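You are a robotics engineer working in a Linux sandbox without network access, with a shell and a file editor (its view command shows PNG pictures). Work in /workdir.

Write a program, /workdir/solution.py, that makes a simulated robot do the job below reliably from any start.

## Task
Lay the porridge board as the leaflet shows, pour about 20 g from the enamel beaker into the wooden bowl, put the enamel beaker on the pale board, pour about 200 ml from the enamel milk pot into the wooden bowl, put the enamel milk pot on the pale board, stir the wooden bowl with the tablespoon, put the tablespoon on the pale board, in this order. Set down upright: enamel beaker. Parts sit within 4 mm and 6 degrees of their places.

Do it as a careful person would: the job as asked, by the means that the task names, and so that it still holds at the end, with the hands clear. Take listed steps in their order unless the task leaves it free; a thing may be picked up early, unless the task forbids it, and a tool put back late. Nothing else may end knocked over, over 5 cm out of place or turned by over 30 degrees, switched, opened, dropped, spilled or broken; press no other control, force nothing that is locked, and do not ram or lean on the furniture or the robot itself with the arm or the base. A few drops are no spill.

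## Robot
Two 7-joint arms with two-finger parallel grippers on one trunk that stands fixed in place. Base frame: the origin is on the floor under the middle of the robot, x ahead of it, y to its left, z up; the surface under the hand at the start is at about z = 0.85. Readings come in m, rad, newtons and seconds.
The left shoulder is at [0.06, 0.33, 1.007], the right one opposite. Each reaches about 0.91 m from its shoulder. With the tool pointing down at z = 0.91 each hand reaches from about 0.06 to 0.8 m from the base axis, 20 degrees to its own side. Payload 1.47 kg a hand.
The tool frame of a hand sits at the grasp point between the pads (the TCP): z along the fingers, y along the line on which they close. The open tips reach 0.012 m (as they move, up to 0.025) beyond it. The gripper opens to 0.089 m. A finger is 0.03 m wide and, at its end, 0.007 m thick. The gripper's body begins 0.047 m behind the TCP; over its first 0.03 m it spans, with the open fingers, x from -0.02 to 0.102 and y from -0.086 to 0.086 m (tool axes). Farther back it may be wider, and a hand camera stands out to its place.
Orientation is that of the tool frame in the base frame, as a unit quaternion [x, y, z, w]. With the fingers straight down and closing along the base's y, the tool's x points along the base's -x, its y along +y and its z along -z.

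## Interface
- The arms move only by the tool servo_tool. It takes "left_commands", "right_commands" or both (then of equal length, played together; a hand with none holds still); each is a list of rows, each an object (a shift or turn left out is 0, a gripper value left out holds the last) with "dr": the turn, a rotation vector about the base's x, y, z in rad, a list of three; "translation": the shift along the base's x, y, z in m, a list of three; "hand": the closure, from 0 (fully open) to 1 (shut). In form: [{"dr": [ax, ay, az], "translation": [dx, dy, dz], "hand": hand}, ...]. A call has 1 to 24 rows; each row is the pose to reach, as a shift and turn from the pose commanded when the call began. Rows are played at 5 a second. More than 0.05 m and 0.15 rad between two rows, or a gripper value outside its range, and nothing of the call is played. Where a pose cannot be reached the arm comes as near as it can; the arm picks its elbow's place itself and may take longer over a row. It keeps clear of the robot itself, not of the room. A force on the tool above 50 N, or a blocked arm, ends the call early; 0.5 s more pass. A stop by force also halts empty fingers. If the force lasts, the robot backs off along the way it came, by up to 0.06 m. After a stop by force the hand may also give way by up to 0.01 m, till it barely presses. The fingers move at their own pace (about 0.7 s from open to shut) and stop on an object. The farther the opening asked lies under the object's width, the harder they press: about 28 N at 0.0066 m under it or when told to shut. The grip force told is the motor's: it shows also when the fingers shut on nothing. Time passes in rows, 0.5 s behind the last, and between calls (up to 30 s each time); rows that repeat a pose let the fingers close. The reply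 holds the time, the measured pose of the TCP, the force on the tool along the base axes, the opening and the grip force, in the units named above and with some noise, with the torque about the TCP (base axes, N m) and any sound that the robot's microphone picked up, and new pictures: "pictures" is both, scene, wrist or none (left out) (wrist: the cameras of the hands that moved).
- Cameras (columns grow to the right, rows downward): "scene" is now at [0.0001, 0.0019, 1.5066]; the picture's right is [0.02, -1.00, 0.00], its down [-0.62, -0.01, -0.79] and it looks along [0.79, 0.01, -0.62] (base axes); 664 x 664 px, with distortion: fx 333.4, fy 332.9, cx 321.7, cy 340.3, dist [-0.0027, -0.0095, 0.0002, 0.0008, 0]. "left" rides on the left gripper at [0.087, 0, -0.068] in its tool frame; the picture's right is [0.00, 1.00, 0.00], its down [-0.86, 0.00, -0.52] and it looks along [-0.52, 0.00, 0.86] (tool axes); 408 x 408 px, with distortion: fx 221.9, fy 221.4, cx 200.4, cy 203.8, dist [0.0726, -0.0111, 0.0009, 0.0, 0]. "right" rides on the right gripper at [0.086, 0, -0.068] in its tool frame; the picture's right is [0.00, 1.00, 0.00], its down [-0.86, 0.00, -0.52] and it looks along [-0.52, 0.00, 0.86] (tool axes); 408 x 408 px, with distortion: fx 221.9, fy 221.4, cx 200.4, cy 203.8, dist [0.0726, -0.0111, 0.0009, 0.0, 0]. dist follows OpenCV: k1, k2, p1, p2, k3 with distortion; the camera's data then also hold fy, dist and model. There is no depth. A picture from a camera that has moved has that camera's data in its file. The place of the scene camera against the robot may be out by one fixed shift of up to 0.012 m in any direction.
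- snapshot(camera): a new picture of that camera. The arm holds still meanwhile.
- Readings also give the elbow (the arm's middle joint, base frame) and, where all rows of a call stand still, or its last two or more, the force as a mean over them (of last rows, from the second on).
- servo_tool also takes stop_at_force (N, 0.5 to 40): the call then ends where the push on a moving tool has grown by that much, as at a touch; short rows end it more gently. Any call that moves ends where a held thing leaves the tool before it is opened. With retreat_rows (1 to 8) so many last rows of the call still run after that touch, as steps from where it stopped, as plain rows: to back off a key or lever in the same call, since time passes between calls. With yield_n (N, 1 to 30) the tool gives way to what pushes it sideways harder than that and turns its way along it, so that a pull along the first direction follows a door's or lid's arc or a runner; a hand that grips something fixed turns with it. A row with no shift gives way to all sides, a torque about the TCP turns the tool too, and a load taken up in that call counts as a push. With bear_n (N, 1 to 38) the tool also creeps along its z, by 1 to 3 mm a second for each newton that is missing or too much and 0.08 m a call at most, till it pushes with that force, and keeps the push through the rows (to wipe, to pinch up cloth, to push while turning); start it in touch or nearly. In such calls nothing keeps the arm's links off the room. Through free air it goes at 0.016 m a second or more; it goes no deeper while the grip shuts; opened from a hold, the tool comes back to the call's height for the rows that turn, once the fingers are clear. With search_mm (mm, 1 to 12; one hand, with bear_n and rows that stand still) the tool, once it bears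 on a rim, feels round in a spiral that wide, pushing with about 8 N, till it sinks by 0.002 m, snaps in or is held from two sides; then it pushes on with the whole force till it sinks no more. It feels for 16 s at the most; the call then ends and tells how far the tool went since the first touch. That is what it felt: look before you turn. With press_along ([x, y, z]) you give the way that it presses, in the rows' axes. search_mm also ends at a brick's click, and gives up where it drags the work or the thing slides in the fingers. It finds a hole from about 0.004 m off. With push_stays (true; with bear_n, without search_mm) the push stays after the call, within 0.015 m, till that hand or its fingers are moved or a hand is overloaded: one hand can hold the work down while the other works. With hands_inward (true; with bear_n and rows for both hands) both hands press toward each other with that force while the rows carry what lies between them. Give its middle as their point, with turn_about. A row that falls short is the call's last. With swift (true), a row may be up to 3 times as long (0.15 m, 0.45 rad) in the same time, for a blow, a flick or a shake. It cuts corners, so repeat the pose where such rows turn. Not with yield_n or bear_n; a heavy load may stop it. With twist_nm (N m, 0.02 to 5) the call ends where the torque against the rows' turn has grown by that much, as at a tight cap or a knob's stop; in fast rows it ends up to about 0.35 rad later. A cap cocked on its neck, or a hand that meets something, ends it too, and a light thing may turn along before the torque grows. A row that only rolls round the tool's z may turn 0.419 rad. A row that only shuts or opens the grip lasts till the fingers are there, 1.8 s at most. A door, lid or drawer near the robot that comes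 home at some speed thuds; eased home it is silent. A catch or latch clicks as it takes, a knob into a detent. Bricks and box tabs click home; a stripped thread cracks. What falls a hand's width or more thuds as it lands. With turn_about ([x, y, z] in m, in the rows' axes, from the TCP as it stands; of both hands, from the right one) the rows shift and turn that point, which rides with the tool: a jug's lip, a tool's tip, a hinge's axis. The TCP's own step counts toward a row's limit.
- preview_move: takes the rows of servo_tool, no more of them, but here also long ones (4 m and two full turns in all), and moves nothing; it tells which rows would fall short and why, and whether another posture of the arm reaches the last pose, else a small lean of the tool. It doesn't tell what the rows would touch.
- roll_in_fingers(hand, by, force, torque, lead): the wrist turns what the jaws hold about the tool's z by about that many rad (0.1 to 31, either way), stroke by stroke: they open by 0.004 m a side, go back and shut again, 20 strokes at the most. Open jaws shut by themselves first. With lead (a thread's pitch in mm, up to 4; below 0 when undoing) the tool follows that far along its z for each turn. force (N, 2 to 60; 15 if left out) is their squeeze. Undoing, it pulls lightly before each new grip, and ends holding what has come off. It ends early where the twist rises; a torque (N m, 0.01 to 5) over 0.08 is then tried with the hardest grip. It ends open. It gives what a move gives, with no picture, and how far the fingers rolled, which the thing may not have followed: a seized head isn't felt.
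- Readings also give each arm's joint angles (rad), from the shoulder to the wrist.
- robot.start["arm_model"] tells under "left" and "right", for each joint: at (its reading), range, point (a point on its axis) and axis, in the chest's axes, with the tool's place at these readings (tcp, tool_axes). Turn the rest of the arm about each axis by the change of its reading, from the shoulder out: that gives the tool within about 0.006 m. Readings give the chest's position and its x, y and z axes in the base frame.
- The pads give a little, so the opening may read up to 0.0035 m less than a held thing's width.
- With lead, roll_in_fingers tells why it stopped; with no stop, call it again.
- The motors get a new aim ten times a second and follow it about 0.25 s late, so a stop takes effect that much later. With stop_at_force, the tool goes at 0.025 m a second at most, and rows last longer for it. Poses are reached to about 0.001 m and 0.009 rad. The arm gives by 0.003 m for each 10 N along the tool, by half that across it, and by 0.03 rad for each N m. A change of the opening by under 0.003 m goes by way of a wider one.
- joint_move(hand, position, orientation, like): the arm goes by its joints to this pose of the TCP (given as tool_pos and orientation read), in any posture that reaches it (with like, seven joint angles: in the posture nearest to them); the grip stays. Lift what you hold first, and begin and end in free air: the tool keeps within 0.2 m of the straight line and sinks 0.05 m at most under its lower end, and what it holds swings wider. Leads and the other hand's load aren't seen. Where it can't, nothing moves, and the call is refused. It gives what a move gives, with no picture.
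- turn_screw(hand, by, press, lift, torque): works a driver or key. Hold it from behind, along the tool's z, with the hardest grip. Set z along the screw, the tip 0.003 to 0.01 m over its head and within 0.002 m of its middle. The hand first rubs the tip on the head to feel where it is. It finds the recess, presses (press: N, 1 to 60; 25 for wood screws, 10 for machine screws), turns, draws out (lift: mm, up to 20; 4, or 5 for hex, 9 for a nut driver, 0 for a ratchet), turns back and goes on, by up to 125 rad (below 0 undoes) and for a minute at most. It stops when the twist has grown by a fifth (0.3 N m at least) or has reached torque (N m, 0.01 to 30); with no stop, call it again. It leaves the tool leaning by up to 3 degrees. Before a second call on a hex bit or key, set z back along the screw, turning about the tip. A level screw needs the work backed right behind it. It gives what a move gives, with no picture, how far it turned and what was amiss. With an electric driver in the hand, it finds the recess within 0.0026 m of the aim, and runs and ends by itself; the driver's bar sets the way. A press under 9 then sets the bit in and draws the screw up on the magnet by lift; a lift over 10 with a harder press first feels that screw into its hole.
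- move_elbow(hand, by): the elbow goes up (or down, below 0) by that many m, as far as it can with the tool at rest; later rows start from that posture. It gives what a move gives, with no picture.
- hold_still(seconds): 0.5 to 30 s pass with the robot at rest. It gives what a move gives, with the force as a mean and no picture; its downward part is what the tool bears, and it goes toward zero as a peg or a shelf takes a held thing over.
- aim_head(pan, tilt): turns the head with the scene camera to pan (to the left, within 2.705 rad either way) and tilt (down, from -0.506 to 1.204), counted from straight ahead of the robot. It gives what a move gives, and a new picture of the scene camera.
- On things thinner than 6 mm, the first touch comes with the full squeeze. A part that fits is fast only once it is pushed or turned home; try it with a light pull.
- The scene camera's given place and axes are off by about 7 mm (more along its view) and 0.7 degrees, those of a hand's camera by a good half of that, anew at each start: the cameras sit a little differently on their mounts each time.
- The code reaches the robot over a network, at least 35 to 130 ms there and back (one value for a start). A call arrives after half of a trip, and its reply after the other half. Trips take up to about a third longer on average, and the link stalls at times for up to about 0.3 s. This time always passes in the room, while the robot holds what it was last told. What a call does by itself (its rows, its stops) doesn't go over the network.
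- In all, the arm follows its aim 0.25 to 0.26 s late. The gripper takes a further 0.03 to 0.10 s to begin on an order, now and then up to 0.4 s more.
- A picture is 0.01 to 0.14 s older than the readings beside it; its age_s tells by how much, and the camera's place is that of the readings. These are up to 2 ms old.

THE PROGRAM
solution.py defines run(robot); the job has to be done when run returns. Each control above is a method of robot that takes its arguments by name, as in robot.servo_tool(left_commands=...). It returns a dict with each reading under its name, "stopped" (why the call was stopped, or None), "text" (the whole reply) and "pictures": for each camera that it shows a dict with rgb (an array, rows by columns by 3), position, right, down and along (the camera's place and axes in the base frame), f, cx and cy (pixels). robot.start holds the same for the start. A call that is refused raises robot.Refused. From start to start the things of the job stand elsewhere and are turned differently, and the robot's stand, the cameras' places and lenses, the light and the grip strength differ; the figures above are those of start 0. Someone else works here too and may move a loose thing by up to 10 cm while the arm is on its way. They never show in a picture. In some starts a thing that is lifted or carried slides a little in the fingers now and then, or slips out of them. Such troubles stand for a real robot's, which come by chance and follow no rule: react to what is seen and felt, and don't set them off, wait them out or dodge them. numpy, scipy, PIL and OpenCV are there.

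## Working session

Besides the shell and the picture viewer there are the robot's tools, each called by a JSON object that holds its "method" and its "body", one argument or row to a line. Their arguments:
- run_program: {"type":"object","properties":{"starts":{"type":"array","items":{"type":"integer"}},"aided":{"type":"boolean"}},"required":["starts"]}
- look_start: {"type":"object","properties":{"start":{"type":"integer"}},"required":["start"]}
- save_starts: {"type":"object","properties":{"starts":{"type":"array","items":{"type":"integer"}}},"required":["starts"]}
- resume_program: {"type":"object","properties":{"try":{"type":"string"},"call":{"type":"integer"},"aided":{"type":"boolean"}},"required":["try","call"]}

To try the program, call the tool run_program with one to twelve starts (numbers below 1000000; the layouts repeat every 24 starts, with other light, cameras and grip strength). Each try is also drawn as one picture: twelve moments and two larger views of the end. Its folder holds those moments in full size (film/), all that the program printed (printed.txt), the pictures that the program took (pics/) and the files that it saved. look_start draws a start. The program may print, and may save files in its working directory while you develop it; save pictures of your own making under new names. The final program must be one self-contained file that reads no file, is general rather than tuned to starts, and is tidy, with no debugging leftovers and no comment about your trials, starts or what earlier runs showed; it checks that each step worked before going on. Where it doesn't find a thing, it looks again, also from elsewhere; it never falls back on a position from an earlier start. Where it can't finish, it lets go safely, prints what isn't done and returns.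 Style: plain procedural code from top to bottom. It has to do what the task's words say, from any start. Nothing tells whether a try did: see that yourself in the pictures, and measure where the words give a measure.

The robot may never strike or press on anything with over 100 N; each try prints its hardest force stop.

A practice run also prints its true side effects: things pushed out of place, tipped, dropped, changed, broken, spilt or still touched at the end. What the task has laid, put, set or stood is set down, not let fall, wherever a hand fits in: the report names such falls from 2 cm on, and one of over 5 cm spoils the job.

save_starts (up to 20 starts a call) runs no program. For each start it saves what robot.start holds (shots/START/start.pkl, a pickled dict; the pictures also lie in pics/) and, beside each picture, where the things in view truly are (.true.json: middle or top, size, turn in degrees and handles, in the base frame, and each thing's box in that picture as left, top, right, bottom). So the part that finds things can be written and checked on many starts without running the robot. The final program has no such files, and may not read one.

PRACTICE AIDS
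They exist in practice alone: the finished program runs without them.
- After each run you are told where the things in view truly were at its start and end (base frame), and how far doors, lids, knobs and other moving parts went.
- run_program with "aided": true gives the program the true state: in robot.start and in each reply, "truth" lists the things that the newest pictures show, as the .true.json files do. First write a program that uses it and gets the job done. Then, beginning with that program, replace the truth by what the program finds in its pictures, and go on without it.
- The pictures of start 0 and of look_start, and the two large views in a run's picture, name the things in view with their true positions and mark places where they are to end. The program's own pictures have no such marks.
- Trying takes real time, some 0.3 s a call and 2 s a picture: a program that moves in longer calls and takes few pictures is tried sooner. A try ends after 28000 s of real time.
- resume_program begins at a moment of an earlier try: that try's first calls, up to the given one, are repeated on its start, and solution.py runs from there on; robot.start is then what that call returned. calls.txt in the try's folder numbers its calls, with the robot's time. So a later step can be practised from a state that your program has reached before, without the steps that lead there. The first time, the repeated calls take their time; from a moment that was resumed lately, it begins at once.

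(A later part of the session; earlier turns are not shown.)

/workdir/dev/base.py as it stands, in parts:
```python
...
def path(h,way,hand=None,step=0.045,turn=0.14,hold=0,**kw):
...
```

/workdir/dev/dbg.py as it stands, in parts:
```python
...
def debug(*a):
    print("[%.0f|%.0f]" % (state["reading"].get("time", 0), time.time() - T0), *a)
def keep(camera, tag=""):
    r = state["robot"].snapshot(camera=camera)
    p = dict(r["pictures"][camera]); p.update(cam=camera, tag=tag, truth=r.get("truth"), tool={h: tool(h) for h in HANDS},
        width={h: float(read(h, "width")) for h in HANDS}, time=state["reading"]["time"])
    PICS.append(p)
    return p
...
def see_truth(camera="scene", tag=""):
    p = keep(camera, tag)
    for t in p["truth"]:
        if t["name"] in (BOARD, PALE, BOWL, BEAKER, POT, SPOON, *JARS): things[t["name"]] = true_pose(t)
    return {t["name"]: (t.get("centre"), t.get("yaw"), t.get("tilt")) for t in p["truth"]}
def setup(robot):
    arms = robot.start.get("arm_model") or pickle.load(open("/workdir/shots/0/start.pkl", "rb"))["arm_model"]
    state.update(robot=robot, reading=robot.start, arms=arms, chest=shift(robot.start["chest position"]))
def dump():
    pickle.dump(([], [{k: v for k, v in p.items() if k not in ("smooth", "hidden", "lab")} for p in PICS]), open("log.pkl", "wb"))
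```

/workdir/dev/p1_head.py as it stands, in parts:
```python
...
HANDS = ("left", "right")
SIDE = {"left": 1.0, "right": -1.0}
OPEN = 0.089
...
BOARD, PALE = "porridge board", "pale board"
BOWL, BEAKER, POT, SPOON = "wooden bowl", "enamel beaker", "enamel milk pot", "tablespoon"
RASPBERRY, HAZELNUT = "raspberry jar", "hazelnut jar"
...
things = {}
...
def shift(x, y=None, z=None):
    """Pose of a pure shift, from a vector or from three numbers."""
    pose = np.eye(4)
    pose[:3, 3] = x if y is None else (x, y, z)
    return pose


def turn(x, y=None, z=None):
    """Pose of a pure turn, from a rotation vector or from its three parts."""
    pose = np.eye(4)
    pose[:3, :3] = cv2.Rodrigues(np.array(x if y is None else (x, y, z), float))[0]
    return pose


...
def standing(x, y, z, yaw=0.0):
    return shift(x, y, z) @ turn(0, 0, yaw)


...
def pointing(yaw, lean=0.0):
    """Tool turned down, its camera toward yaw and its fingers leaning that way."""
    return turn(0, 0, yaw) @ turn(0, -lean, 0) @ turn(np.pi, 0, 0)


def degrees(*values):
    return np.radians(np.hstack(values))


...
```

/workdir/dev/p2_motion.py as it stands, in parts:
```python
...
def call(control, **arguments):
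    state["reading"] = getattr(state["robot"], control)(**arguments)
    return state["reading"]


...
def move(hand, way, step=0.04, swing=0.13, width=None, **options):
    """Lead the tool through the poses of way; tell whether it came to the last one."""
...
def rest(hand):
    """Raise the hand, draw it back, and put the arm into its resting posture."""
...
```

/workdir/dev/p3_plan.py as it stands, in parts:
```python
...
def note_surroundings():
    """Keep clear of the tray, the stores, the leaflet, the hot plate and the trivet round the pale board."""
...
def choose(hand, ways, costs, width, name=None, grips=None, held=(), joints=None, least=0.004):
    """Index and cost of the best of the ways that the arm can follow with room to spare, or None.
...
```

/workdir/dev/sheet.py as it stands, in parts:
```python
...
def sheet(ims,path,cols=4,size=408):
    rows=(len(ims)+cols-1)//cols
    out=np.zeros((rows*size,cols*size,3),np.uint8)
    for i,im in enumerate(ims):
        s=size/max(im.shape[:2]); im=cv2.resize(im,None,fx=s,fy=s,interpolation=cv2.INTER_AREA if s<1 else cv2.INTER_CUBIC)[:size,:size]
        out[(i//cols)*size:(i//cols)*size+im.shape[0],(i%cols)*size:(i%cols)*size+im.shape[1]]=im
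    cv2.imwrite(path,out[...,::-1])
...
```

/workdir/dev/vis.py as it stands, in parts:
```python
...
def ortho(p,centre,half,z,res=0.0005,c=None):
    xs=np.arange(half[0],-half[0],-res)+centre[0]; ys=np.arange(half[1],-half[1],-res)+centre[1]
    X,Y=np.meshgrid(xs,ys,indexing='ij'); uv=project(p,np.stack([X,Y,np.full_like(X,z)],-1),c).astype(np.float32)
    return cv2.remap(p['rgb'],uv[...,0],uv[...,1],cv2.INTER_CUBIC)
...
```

View /tmp/m0.png

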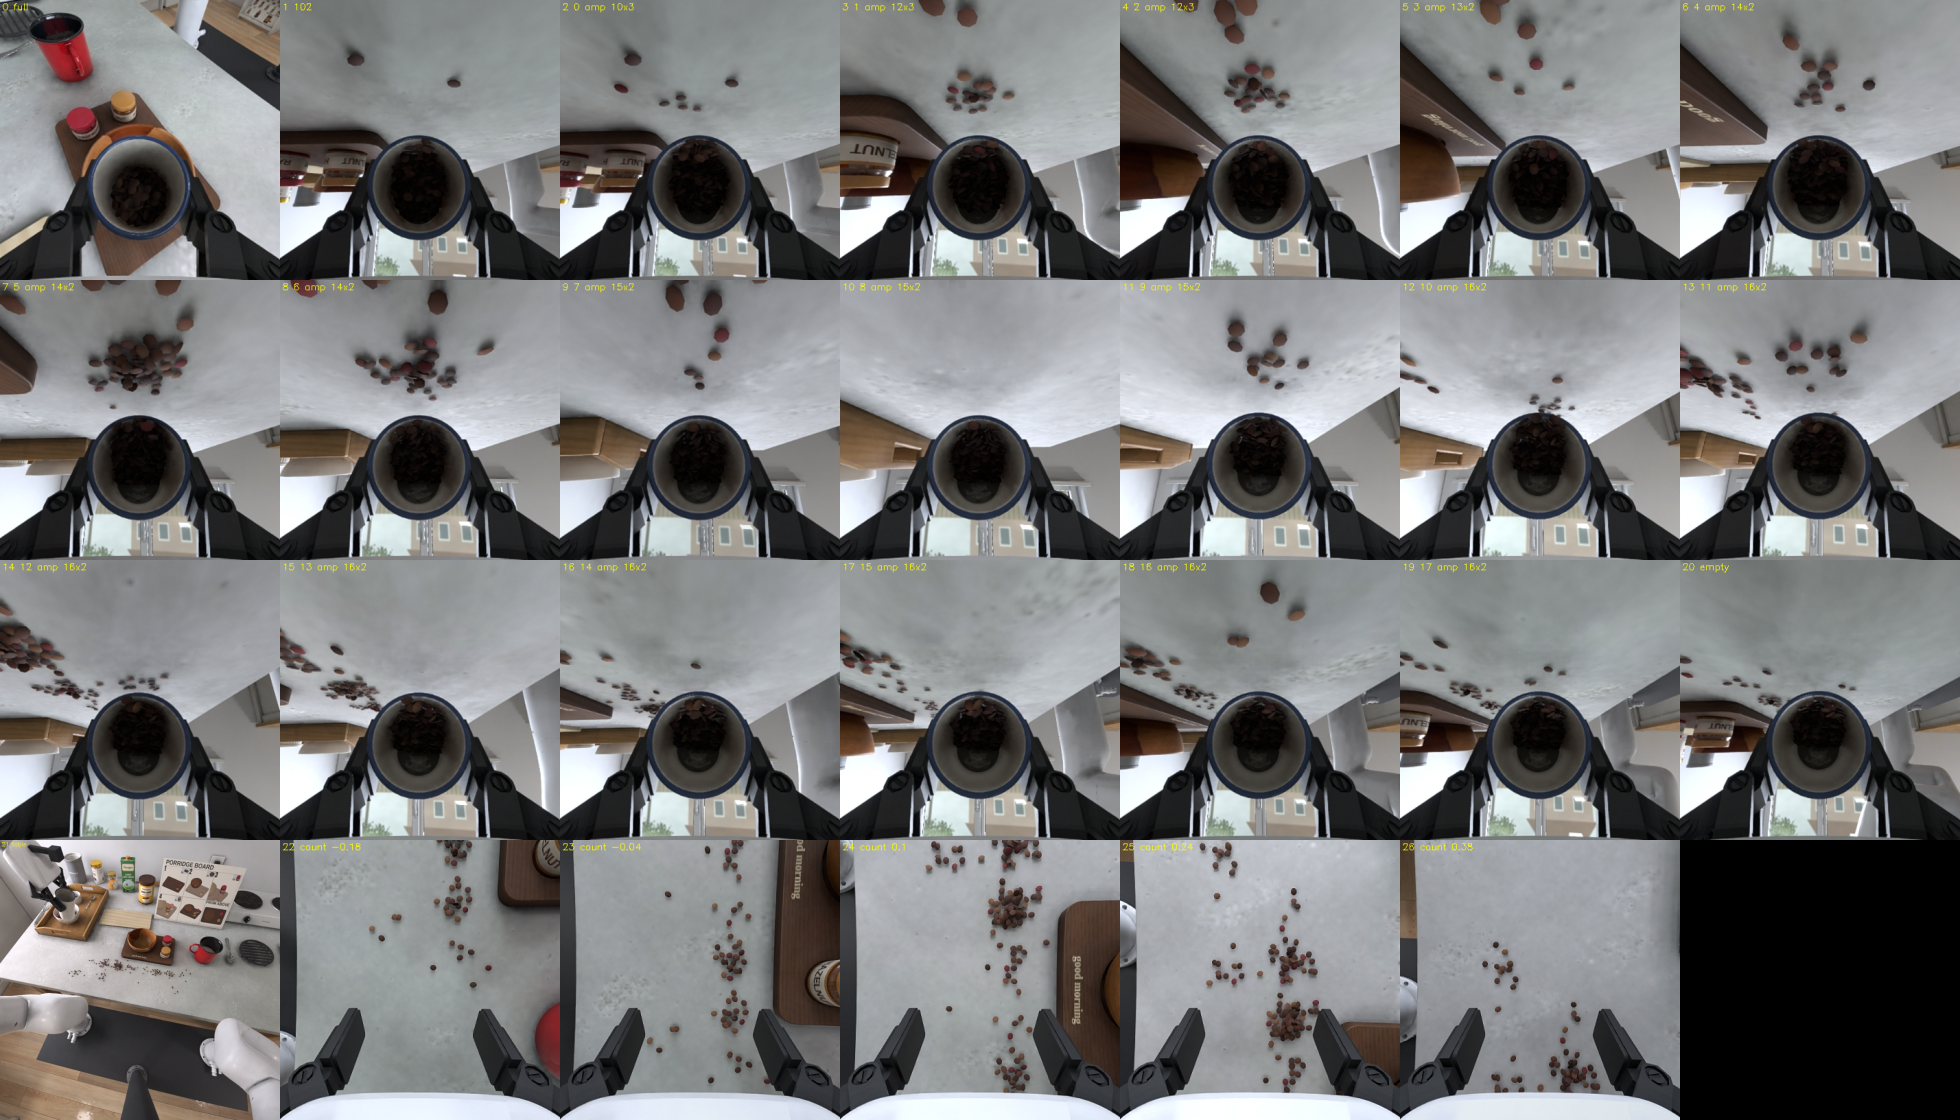

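```bash
cd /workdir; cat > /tmp/t2.py <<'EOF'
import sys,pickle,numpy as np,cv2
sys.path.insert(0,'/workdir/dev'); from sheet import sheet
ims=[]
for run,idx in (('011',[0,1,4,7,9,13,19]),('009',[1,10,11,12,13,14])):
    log,pics=pickle.load(open(f'/workdir/runs/{run}_start0/log.pkl','rb'))
    for i in idx:
        im=(255*(pics[i]['rgb'][190:355,120:285]/255.)**0.5).astype(np.uint8); im=cv2.resize(im,None,fx=2.3,fy=2.3,interpolation=cv2.INTER_CUBIC); cv2.putText(im,f"{run} {i}",(3,14),0,0.5,(255,255,0),1); ims.append(im)
sheet(ims,'/tmp/m0.png',5,380)
EOF
python3 /tmp/t2.py
```

```text
(no output)
```

View /tmp/m0.png

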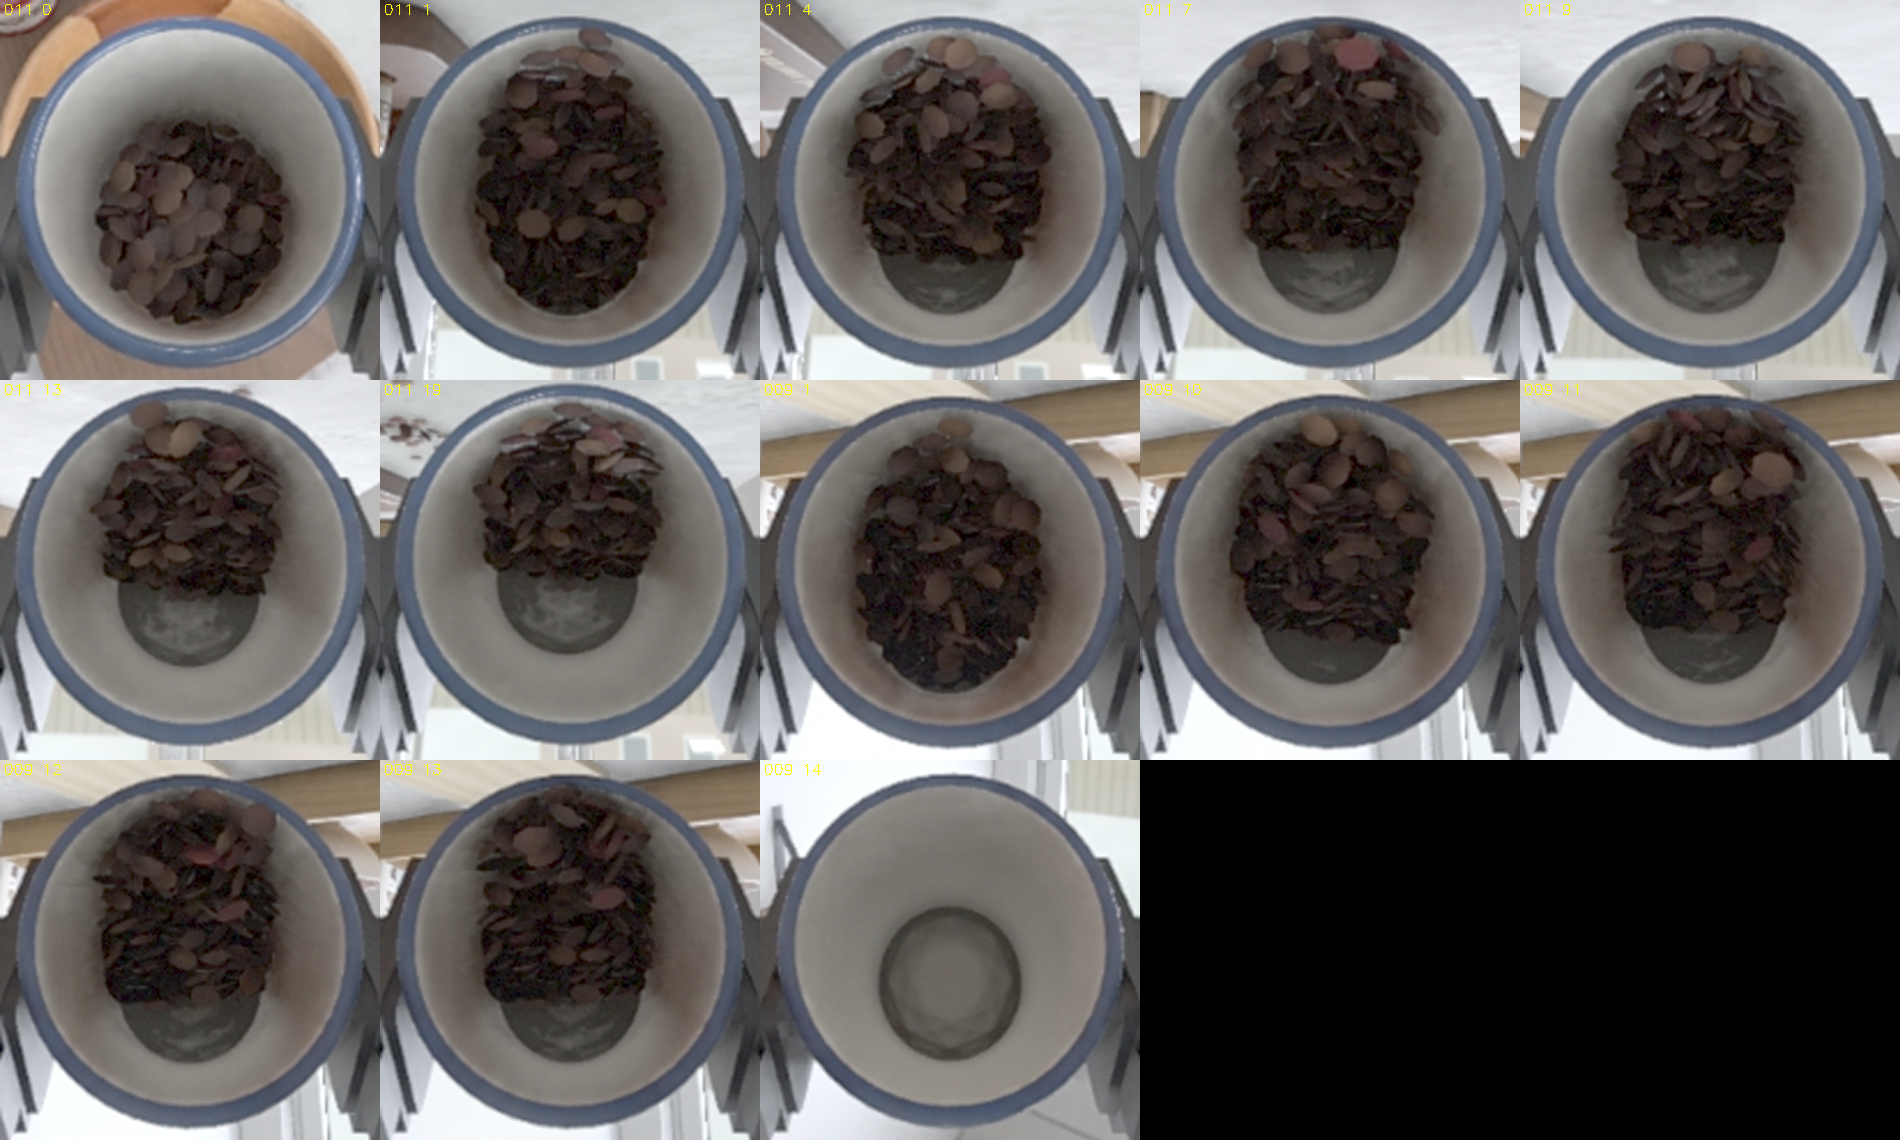

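```bash
cd /workdir; cat > dev/e7.py <<'EOF'
def run(robot):
    setup(robot)
    try: go()
    finally: dump()
def go():
    h='left'
    grip=np.linalg.inv(shift(0,0,0.062)@pointing(0,np.radians(60))@shift(0,0,-0.006))
    phi=np.radians(255)
    def at(x,y,z,t):
        return standing(x,y,z,phi)@turn(0,np.radians(t),0)@np.linalg.inv(grip@shift(0.0275,0,0.085))
    first=(0.36,-0.16)
    spots=[(0.37,y) for y in np.arange(-0.04,0.4,0.07)]+[(0.285,y) for y in np.arange(-0.04,0.4,0.07)[::-1]]
    move(h,[at(*first,1.05,0)],step=0.02,swing=0.08)
    move(h,[at(*first,0.96,60),at(*first,0.9,90)],step=0.02,swing=0.08); move(h,[at(*first,0.895,TILT)],swing=0.03); keep(h,'tilt')
    axis=(at(*first,0.88,TILT)@grip)[:3,2]
    def shake(amp,n,tag):
        rows=[{'translation':(axis*amp*1e-3*q).tolist()} for q in [-1,1]*n]+[{},{}]
        call('servo_tool',left_commands=rows); p=keep(h,f'{tag} amp {amp}x{n}')
        g=cv2.GaussianBlur(p['rgb'],(0,0),1).astype(float); v,u=np.mgrid[:408,:408]; r=np.hypot(u-202,v-272)
        ref=np.percentile(g[...,2][r<60],90); area=((g[...,2]<0.3*ref)&(r<68)).sum(); debug(tag,amp,n,area); return area
    for k in range(25):
        if shake(16 if k else 12,3,f'a{k}')<4600: break
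    for k,s in enumerate(spots):
        move(h,[at(*s,0.89,TILT)],step=0.01)
        if shake(16,2,f'b{k}')<500: break
    move(h,[at(0.22,0.0,0.89,TILT)],step=0.01)
    move(h,[at(0.22,0.0,0.915,130)],swing=0.05); call('hold_still',seconds=2); keep(h,'empty')
    move(h,[at(0.36,0.3,1.2,30),at(0.55,0.6,1.2,10)])
    for y in (-0.04,0.1,0.24,0.36):
        T=shift(0.3,y-0.03,0.95)@pointing(np.pi/2,np.radians(31)); move('right',[shift(0,0,0.05)@T,T]); keep('right',f'count {y}')
TILT=103
EOF
cat dev/p1_head.py dev/p2_motion.py dev/p3_plan.py dev/dbg.py dev/e7.py > solution.py
cat > /tmp/t3.py <<'EOF'
import pickle,numpy as np,cv2
for run in ('009','011'):
  log,pics=pickle.load(open(f'/workdir/runs/{run}_start0/log.pkl','rb')); o=[]
  for p in pics[:21]:
    g=cv2.GaussianBlur(p['rgb'],(0,0),1).astype(float); v,u=np.mgrid[:408,:408]; r=np.hypot(u-202,v-272)
    ref=np.percentile(g[...,2][r<60],90); o.append(int(((g[...,2]<0.3*ref)&(r<68)).sum()))
  print(o)
EOF
python3 /tmp/t3.py
```

```text
[6393, 6950, 7171, 7201, 6690, 6718, 6816, 6918, 6815, 6724, 7062, 7051, 6784, 7048, 990]
[6302, 6904, 6881, 6727, 6411, 6480, 6570, 6734, 5877, 6013, 5826, 5662, 5996, 5842, 6153, 5476, 4745, 4933, 5176, 5243, 5035]
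```

{"method": "resume_program", "body": {
  "try": "008_start0",
  "call": 81,
  "aided": false
}}

```text
start 0: the program ran to its end; ended at 297 s after 109 calls; force stops 0; side effects: spilled 26 ml or g; flake beaker is still touched; something was spilt; picture: runs/012_start0/film.png
truly, at the start (base frame, m): porridge board middle [0.52, 0.058, 0.858], turned -90.0 degrees; wooden bowl middle [0.523, 0.304, 0.882], turned -88.0 degrees; raspberry jar middle [0.706, 0.301, 0.887], turned 106.0 degrees; hazelnut jar middle [0.784, 0.169, 0.887], turned 147.0 degrees; enamel beaker middle [0.698, -0.073, 0.893], turned -10.0 degrees; pale board top [0.727, 0.239, 0.861], turned -87.0 degrees; enamel milk pot middle [0.518, -0.221, 0.9], turned 93.0 degrees; tablespoon middle [0.594, -0.38, 0.859], turned 179.0 degrees
truly, at the end (base frame, m): porridge board middle [0.52, 0.058, 0.858], turned -90.0 degrees; wooden bowl middle [0.522, 0.1, 0.889], turned -88.0 degrees; enamel beaker middle [0.483, 0.511, 1.165], turned -47.0 degrees; pale board top [0.727, 0.239, 0.861], turned -87.0 degrees; strawberry middle [0.632, 0.599, 0.909], turned -66.0 degrees; strawberry middle [0.654, 0.549, 0.912], turned 106.0 degrees; strawberry middle [0.613, 0.572, 0.889], turned -154.0 degrees; strawberry middle [0.64, 0.546, 0.891], turned 153.0 degrees; strawberry middle [0.617, 0.604, 0.888], turned -86.0 degrees; cereal bowl middle [0.64, 0.58, 0.893], turned -90.0 degrees; strawberry middle [0.632, 0.625, 0.896], turned -30.0 degrees; strawberry middle [0.643, 0.576, 0.882], turned 139.0 degrees; strawberry middle [0.67, 0.572, 0.891], turned 12.0 degrees; strawberry middle [0.66, 0.611, 0.889], turned -78.0 degrees; wooden tray middle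 [0.725, 0.576, 0.881], turned 0.0 degrees; pale board middle [0.727, 0.239, 0.855], turned -87.0 degrees
[185|103] a0 12 3 6815
[187|112] a1 16 3 6692
[188|122] a2 16 3 6734
[189|132] a3 16 3 6476
[191|142] a4 16 3 6572
[192|151] a5 16 3 6504
[193|159] a6 16 3 6685
[195|169] a7 16 3 6610
[196|176] a8 16 3 6912
[197|185] a9 16 3 6632
[198|194] a10 16 3 6512
[200|205] a11 16 3 6390
[201|219] a12 16 3 6514
[202|227] a13 16 3 6459
[204|236] a14 16 3 6524
[205|243] a15 16 3 6477
[206|252] a16 16 3 6353
[208|262] a17 16 3 6414
[209|272] a18 16 3 6612
[210|281] a19 16 3 6590
[212|290] a20 16 3 6410
[213|300] a21 16 3 6036
[214|306] a22 16 3 6324
[215|313] a23 16 3 6275
[217|320] a24 16 3 5968
[222|336] b0 16 2 6176
[226|353] b1 16 2 5976
[230|369] b2 16 2 6093
[234|385] b3 16 2 6374
[239|402] b4 16 2 6050
[243|418] b5 16 2 5214
[246|431] b6 16 2 5065
[251|448] b7 16 2 5369
[255|461] b8 16 2 5775
[259|474] b9 16 2 5230
[263|487] b10 16 2 5026
[267|501] b11 16 2 5091
[271|514] b12 16 2 4476
[275|528] b13 16 2 4641
[280|544] move ended left None 0.021978720775054444 [ 1.798  0.522 -0.476  1.682 -0.298  1.946 -0.545]
[288|569] move ended left None 0.15637326274965624 [ 2.204 -1.002 -1.286  0.379 -0.635  2.505 -1.602]
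```

```bash
cd /workdir; cat > /tmp/t2.py <<'EOF'
import sys,pickle,numpy as np,cv2
sys.path.insert(0,'/workdir/dev'); from sheet import sheet
ims=[]
log,pics=pickle.load(open(f'/workdir/runs/012_start0/log.pkl','rb'))
for i in [1,4,8,12,16,20,25,26,28,30,31,32,34,36,38,39,40,41,42,43,44]:
    im=(255*(pics[i]['rgb'][60:355,55:350]/255.)**0.6).astype(np.uint8) if i<41 else pics[i]['rgb'].copy(); cv2.putText(im,f"{i} {pics[i]['tag']}",(3,14),0,0.5,(255,255,0),1); ims.append(im)
sheet(ims,'/tmp/m0.png',7,280)
EOF
python3 /tmp/t2.py
```

```text
(no output)
```

View /tmp/m0.png

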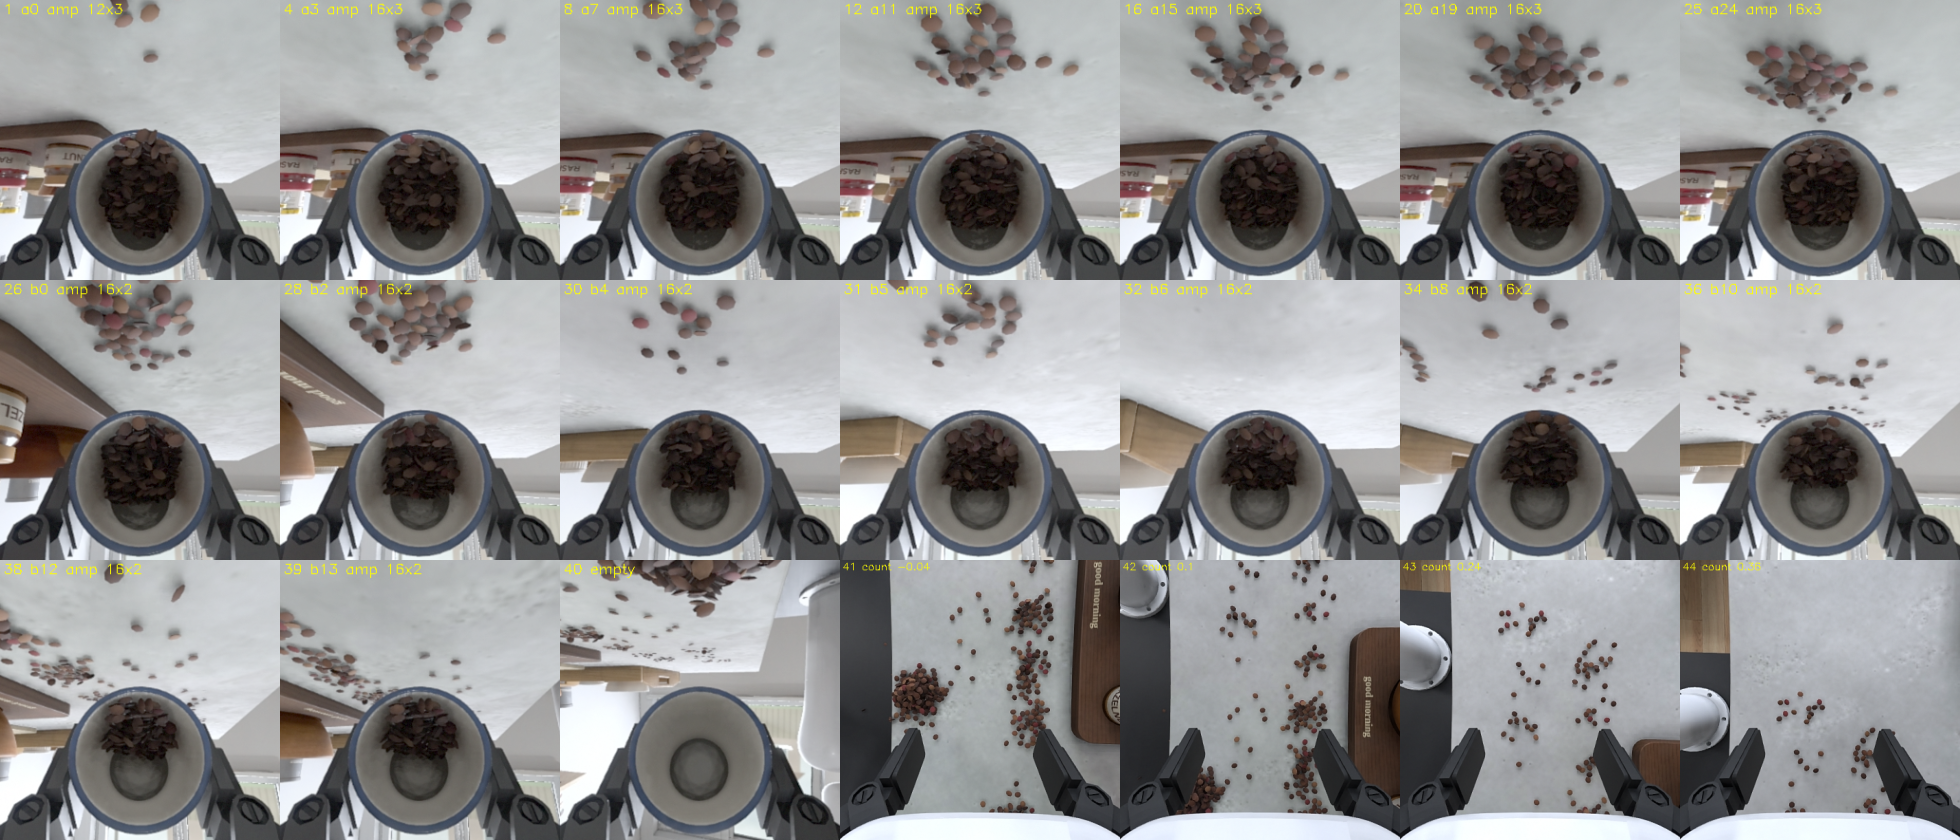

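```bash
cd /workdir; sed -n 82,95p runs/012_start0/calls.txt; sed -n 136,150p runs/012_start0/calls.txt; sed -n 90,104p runs/009_start0/calls.txt; python3 - <<'EOF'
import pickle,numpy as np
np.set_printoptions(precision=4,suppress=True)
log,pics=pickle.load(open('/workdir/runs/012_start0/log.pkl','rb'))
for p in pics[:41:2]: print(p['tag'],p['tool']['left'][:3,3],np.degrees(np.arccos(-p['tool']['left'][2,2])).round(1),p['width']['left'])
EOF
```

```text
82 175.7 s servo_tool
83 180.5 s servo_tool
84 182.8 s servo_tool
85 182.9 s snapshot
86 185.3 s servo_tool
87 185.4 s snapshot
88 186.6 s servo_tool
89 186.7 s snapshot
90 188.2 s servo_tool
91 188.3 s snapshot
92 189.3 s servo_tool
93 189.4 s snapshot
94 190.6 s servo_tool
95 190.7 s snapshot
136 220.3 s servo_tool
137 222.2 s servo_tool
138 222.3 s snapshot
139 224.5 s servo_tool
140 226.3 s servo_tool
141 226.4 s snapshot
142 228.7 s servo_tool
143 230.5 s servo_tool
144 230.6 s snapshot
145 232.7 s servo_tool
146 234.5 s servo_tool
147 234.6 s snapshot
148 236.8 s servo_tool
149 238.6 s servo_tool
150 238.7 s snapshot
90 288.6 s hold_still
91 288.7 s snapshot
92 290.8 s servo_tool
93 306.5 s hold_still
94 306.6 s snapshot
95 308.8 s servo_tool
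96 324.4 s hold_still
97 324.5 s snapshot
98 326.7 s servo_tool
99 342.3 s hold_still
100 342.4 s snapshot
101 344.6 s servo_tool
102 360.2 s hold_still
103 360.3 s snapshot
104 362.5 s servo_tool
tilt [ 0.362  -0.1489  0.9312] 42.7 0.0545
a1 amp 16x3 [ 0.3575 -0.1582  0.9289] 42.7 0.0545
a3 amp 16x3 [ 0.3588 -0.1589  0.9271] 42.7 0.0545
a5 amp 16x3 [ 0.3546 -0.1619  0.924 ] 42.5 0.0545
a7 amp 16x3 [ 0.3543 -0.1629  0.9243] 42.4 0.0545
a9 amp 16x3 [ 0.3536 -0.1629  0.9234] 42.5 0.0545
a11 amp 16x3 [ 0.352  -0.166   0.9214] 42.0 0.0545
a13 amp 16x3 [ 0.351  -0.1666  0.9189] 42.1 0.0545
a15 amp 16x3 [ 0.3486 -0.1678  0.9194] 42.0 0.0545
a17 amp 16x3 [ 0.3485 -0.1676  0.9175] 42.0 0.0545
a19 amp 16x3 [ 0.3484 -0.1684  0.9162] 41.9 0.0545
a21 amp 16x3 [ 0.3473 -0.1699  0.9152] 41.7 0.0545
a23 amp 16x3 [ 0.3441 -0.1713  0.9132] 41.6 0.0545
b0 amp 16x2 [ 0.3734 -0.0308  0.9278] 43.0 0.0545
b2 amp 16x2 [0.3727 0.1122 0.9269] 42.8 0.0545
b4 amp 16x2 [0.3734 0.2542 0.9277] 43.1 0.0545
b6 amp 16x2 [0.373  0.3888 0.924 ] 43.0 0.0545
b8 amp 16x2 [0.2869 0.3221 0.9259] 42.8 0.0545
b10 amp 16x2 [0.2864 0.183  0.9254] 42.9 0.0545
b12 amp 16x2 [0.2913 0.0428 0.9279] 43.1 0.0542
empty [ 0.2189 -0.002   0.9448] 62.4 0.0542
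```

```bash
cd /workdir; cat > /tmp/t4.py <<'EOF'
import sys; sys.path.insert(0,'/workdir/dev'); from vis import *
log,pics=pickle.load(open(f'/workdir/runs/012_start0/log.pkl','rb'))
out=None
for i,(y0,y1) in zip((41,42,43,44),((-0.13,0.05),(0.05,0.19),(0.19,0.33),(0.33,0.47))):
    im=ortho(pics[i],(0.31,0.17),(0.14,0.3),0.852,0.00033)
    ys=np.arange(0.3,-0.3,-0.00033)+0.17
    if out is None: out=im.copy()
    m=(ys>=y0)&(ys<y1); out[:,m]=im[:,m]
for y in np.arange(-0.04,0.4,0.07):
    for x in (0.37,0.285): cv2.drawMarker(out,(int((0.47-y)/0.00033),int((0.45-x)/0.00033)),(0,255,0),0,10)
cv2.imwrite('/tmp/m0.png',out[...,::-1])
EOF
python3 /tmp/t4.py
```

```text
(no output)
```

View /tmp/m0.png

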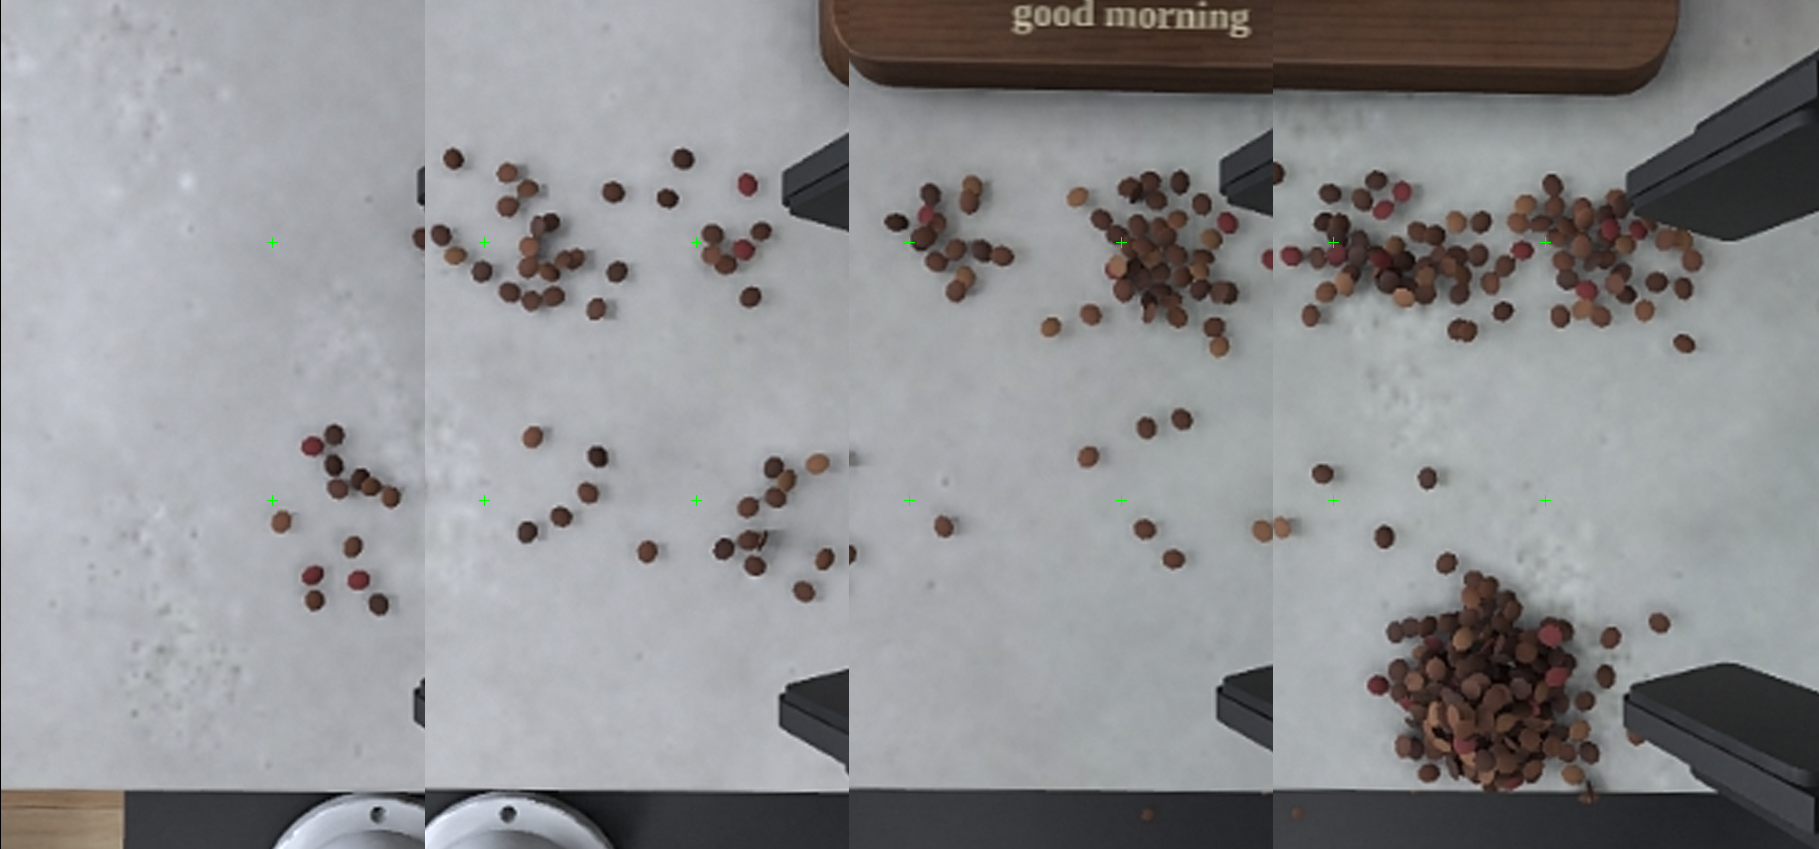

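```bash
cd /workdir; cat > dev/e8.py <<'EOF'
def run(robot):
    setup(robot); print('wall start',time.time()%10000)
    try: go()
    finally: dump(); print('wall end',time.time()%10000)
def view_pose(point,yaw,lean,distance):
    T=pointing(yaw,lean); d=T[:3,:3]@np.array([-0.36,0,0.93])
    T[:3,3]=point-distance*d-T[:3,:3]@np.array([0.087,0,-0.068]); return T
def look_from(hand,point,yaws,leans,distance,tag):
    ways=[];costs=[]
    for i,yw in enumerate(yaws):
        for j,l in enumerate(leans):
            T=view_pose(point,yw,l,distance); ways.append([T]); costs.append(0.5*i+0.5*j)
    r=choose(hand,ways,costs,OPEN,least=0.02)
    if r is None: return
    move(hand,ways[r[0]],width=OPEN); keep(hand,tag)
def go():
    for h in HANDS: rest(h)
    call('aim_head',pan=0.0,tilt=0.8); print(see_truth('scene','overview')); note_surroundings()
    r=call('hold_still',seconds=30); print(r['left_mean force'],r['right_mean force'])
    for h in HANDS:
        s=SIDE[h]; c=things[BOARD][:3,3]
        for yaw,lean,d in ((-0.9*s,25,0.3),(-1.8*s,40,0.27),(0,45,0.33)):
            look_from(h,c,yaw+degrees(0,15,-15,30,-30),degrees(lean,lean+10,lean-10),d,'board')
        for n in ((BOWL,RASPBERRY,HAZELNUT,PALE,BEAKER) if h=='left' else (BEAKER,POT,SPOON)):
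            c=things[n][:3,3]+[0,0,0.03]; b=np.arctan2(c[1]-0.33*s,c[0]-0.06)
            look_from(h,c,b+degrees(0,20,-20,40,-40),degrees(30,40,50,60),0.25,n)
        rest(h)
EOF
cat dev/p1_head.py dev/p2_motion.py dev/p3_plan.py dev/dbg.py dev/e8.py > solution.py
```

```text
(no output)
```

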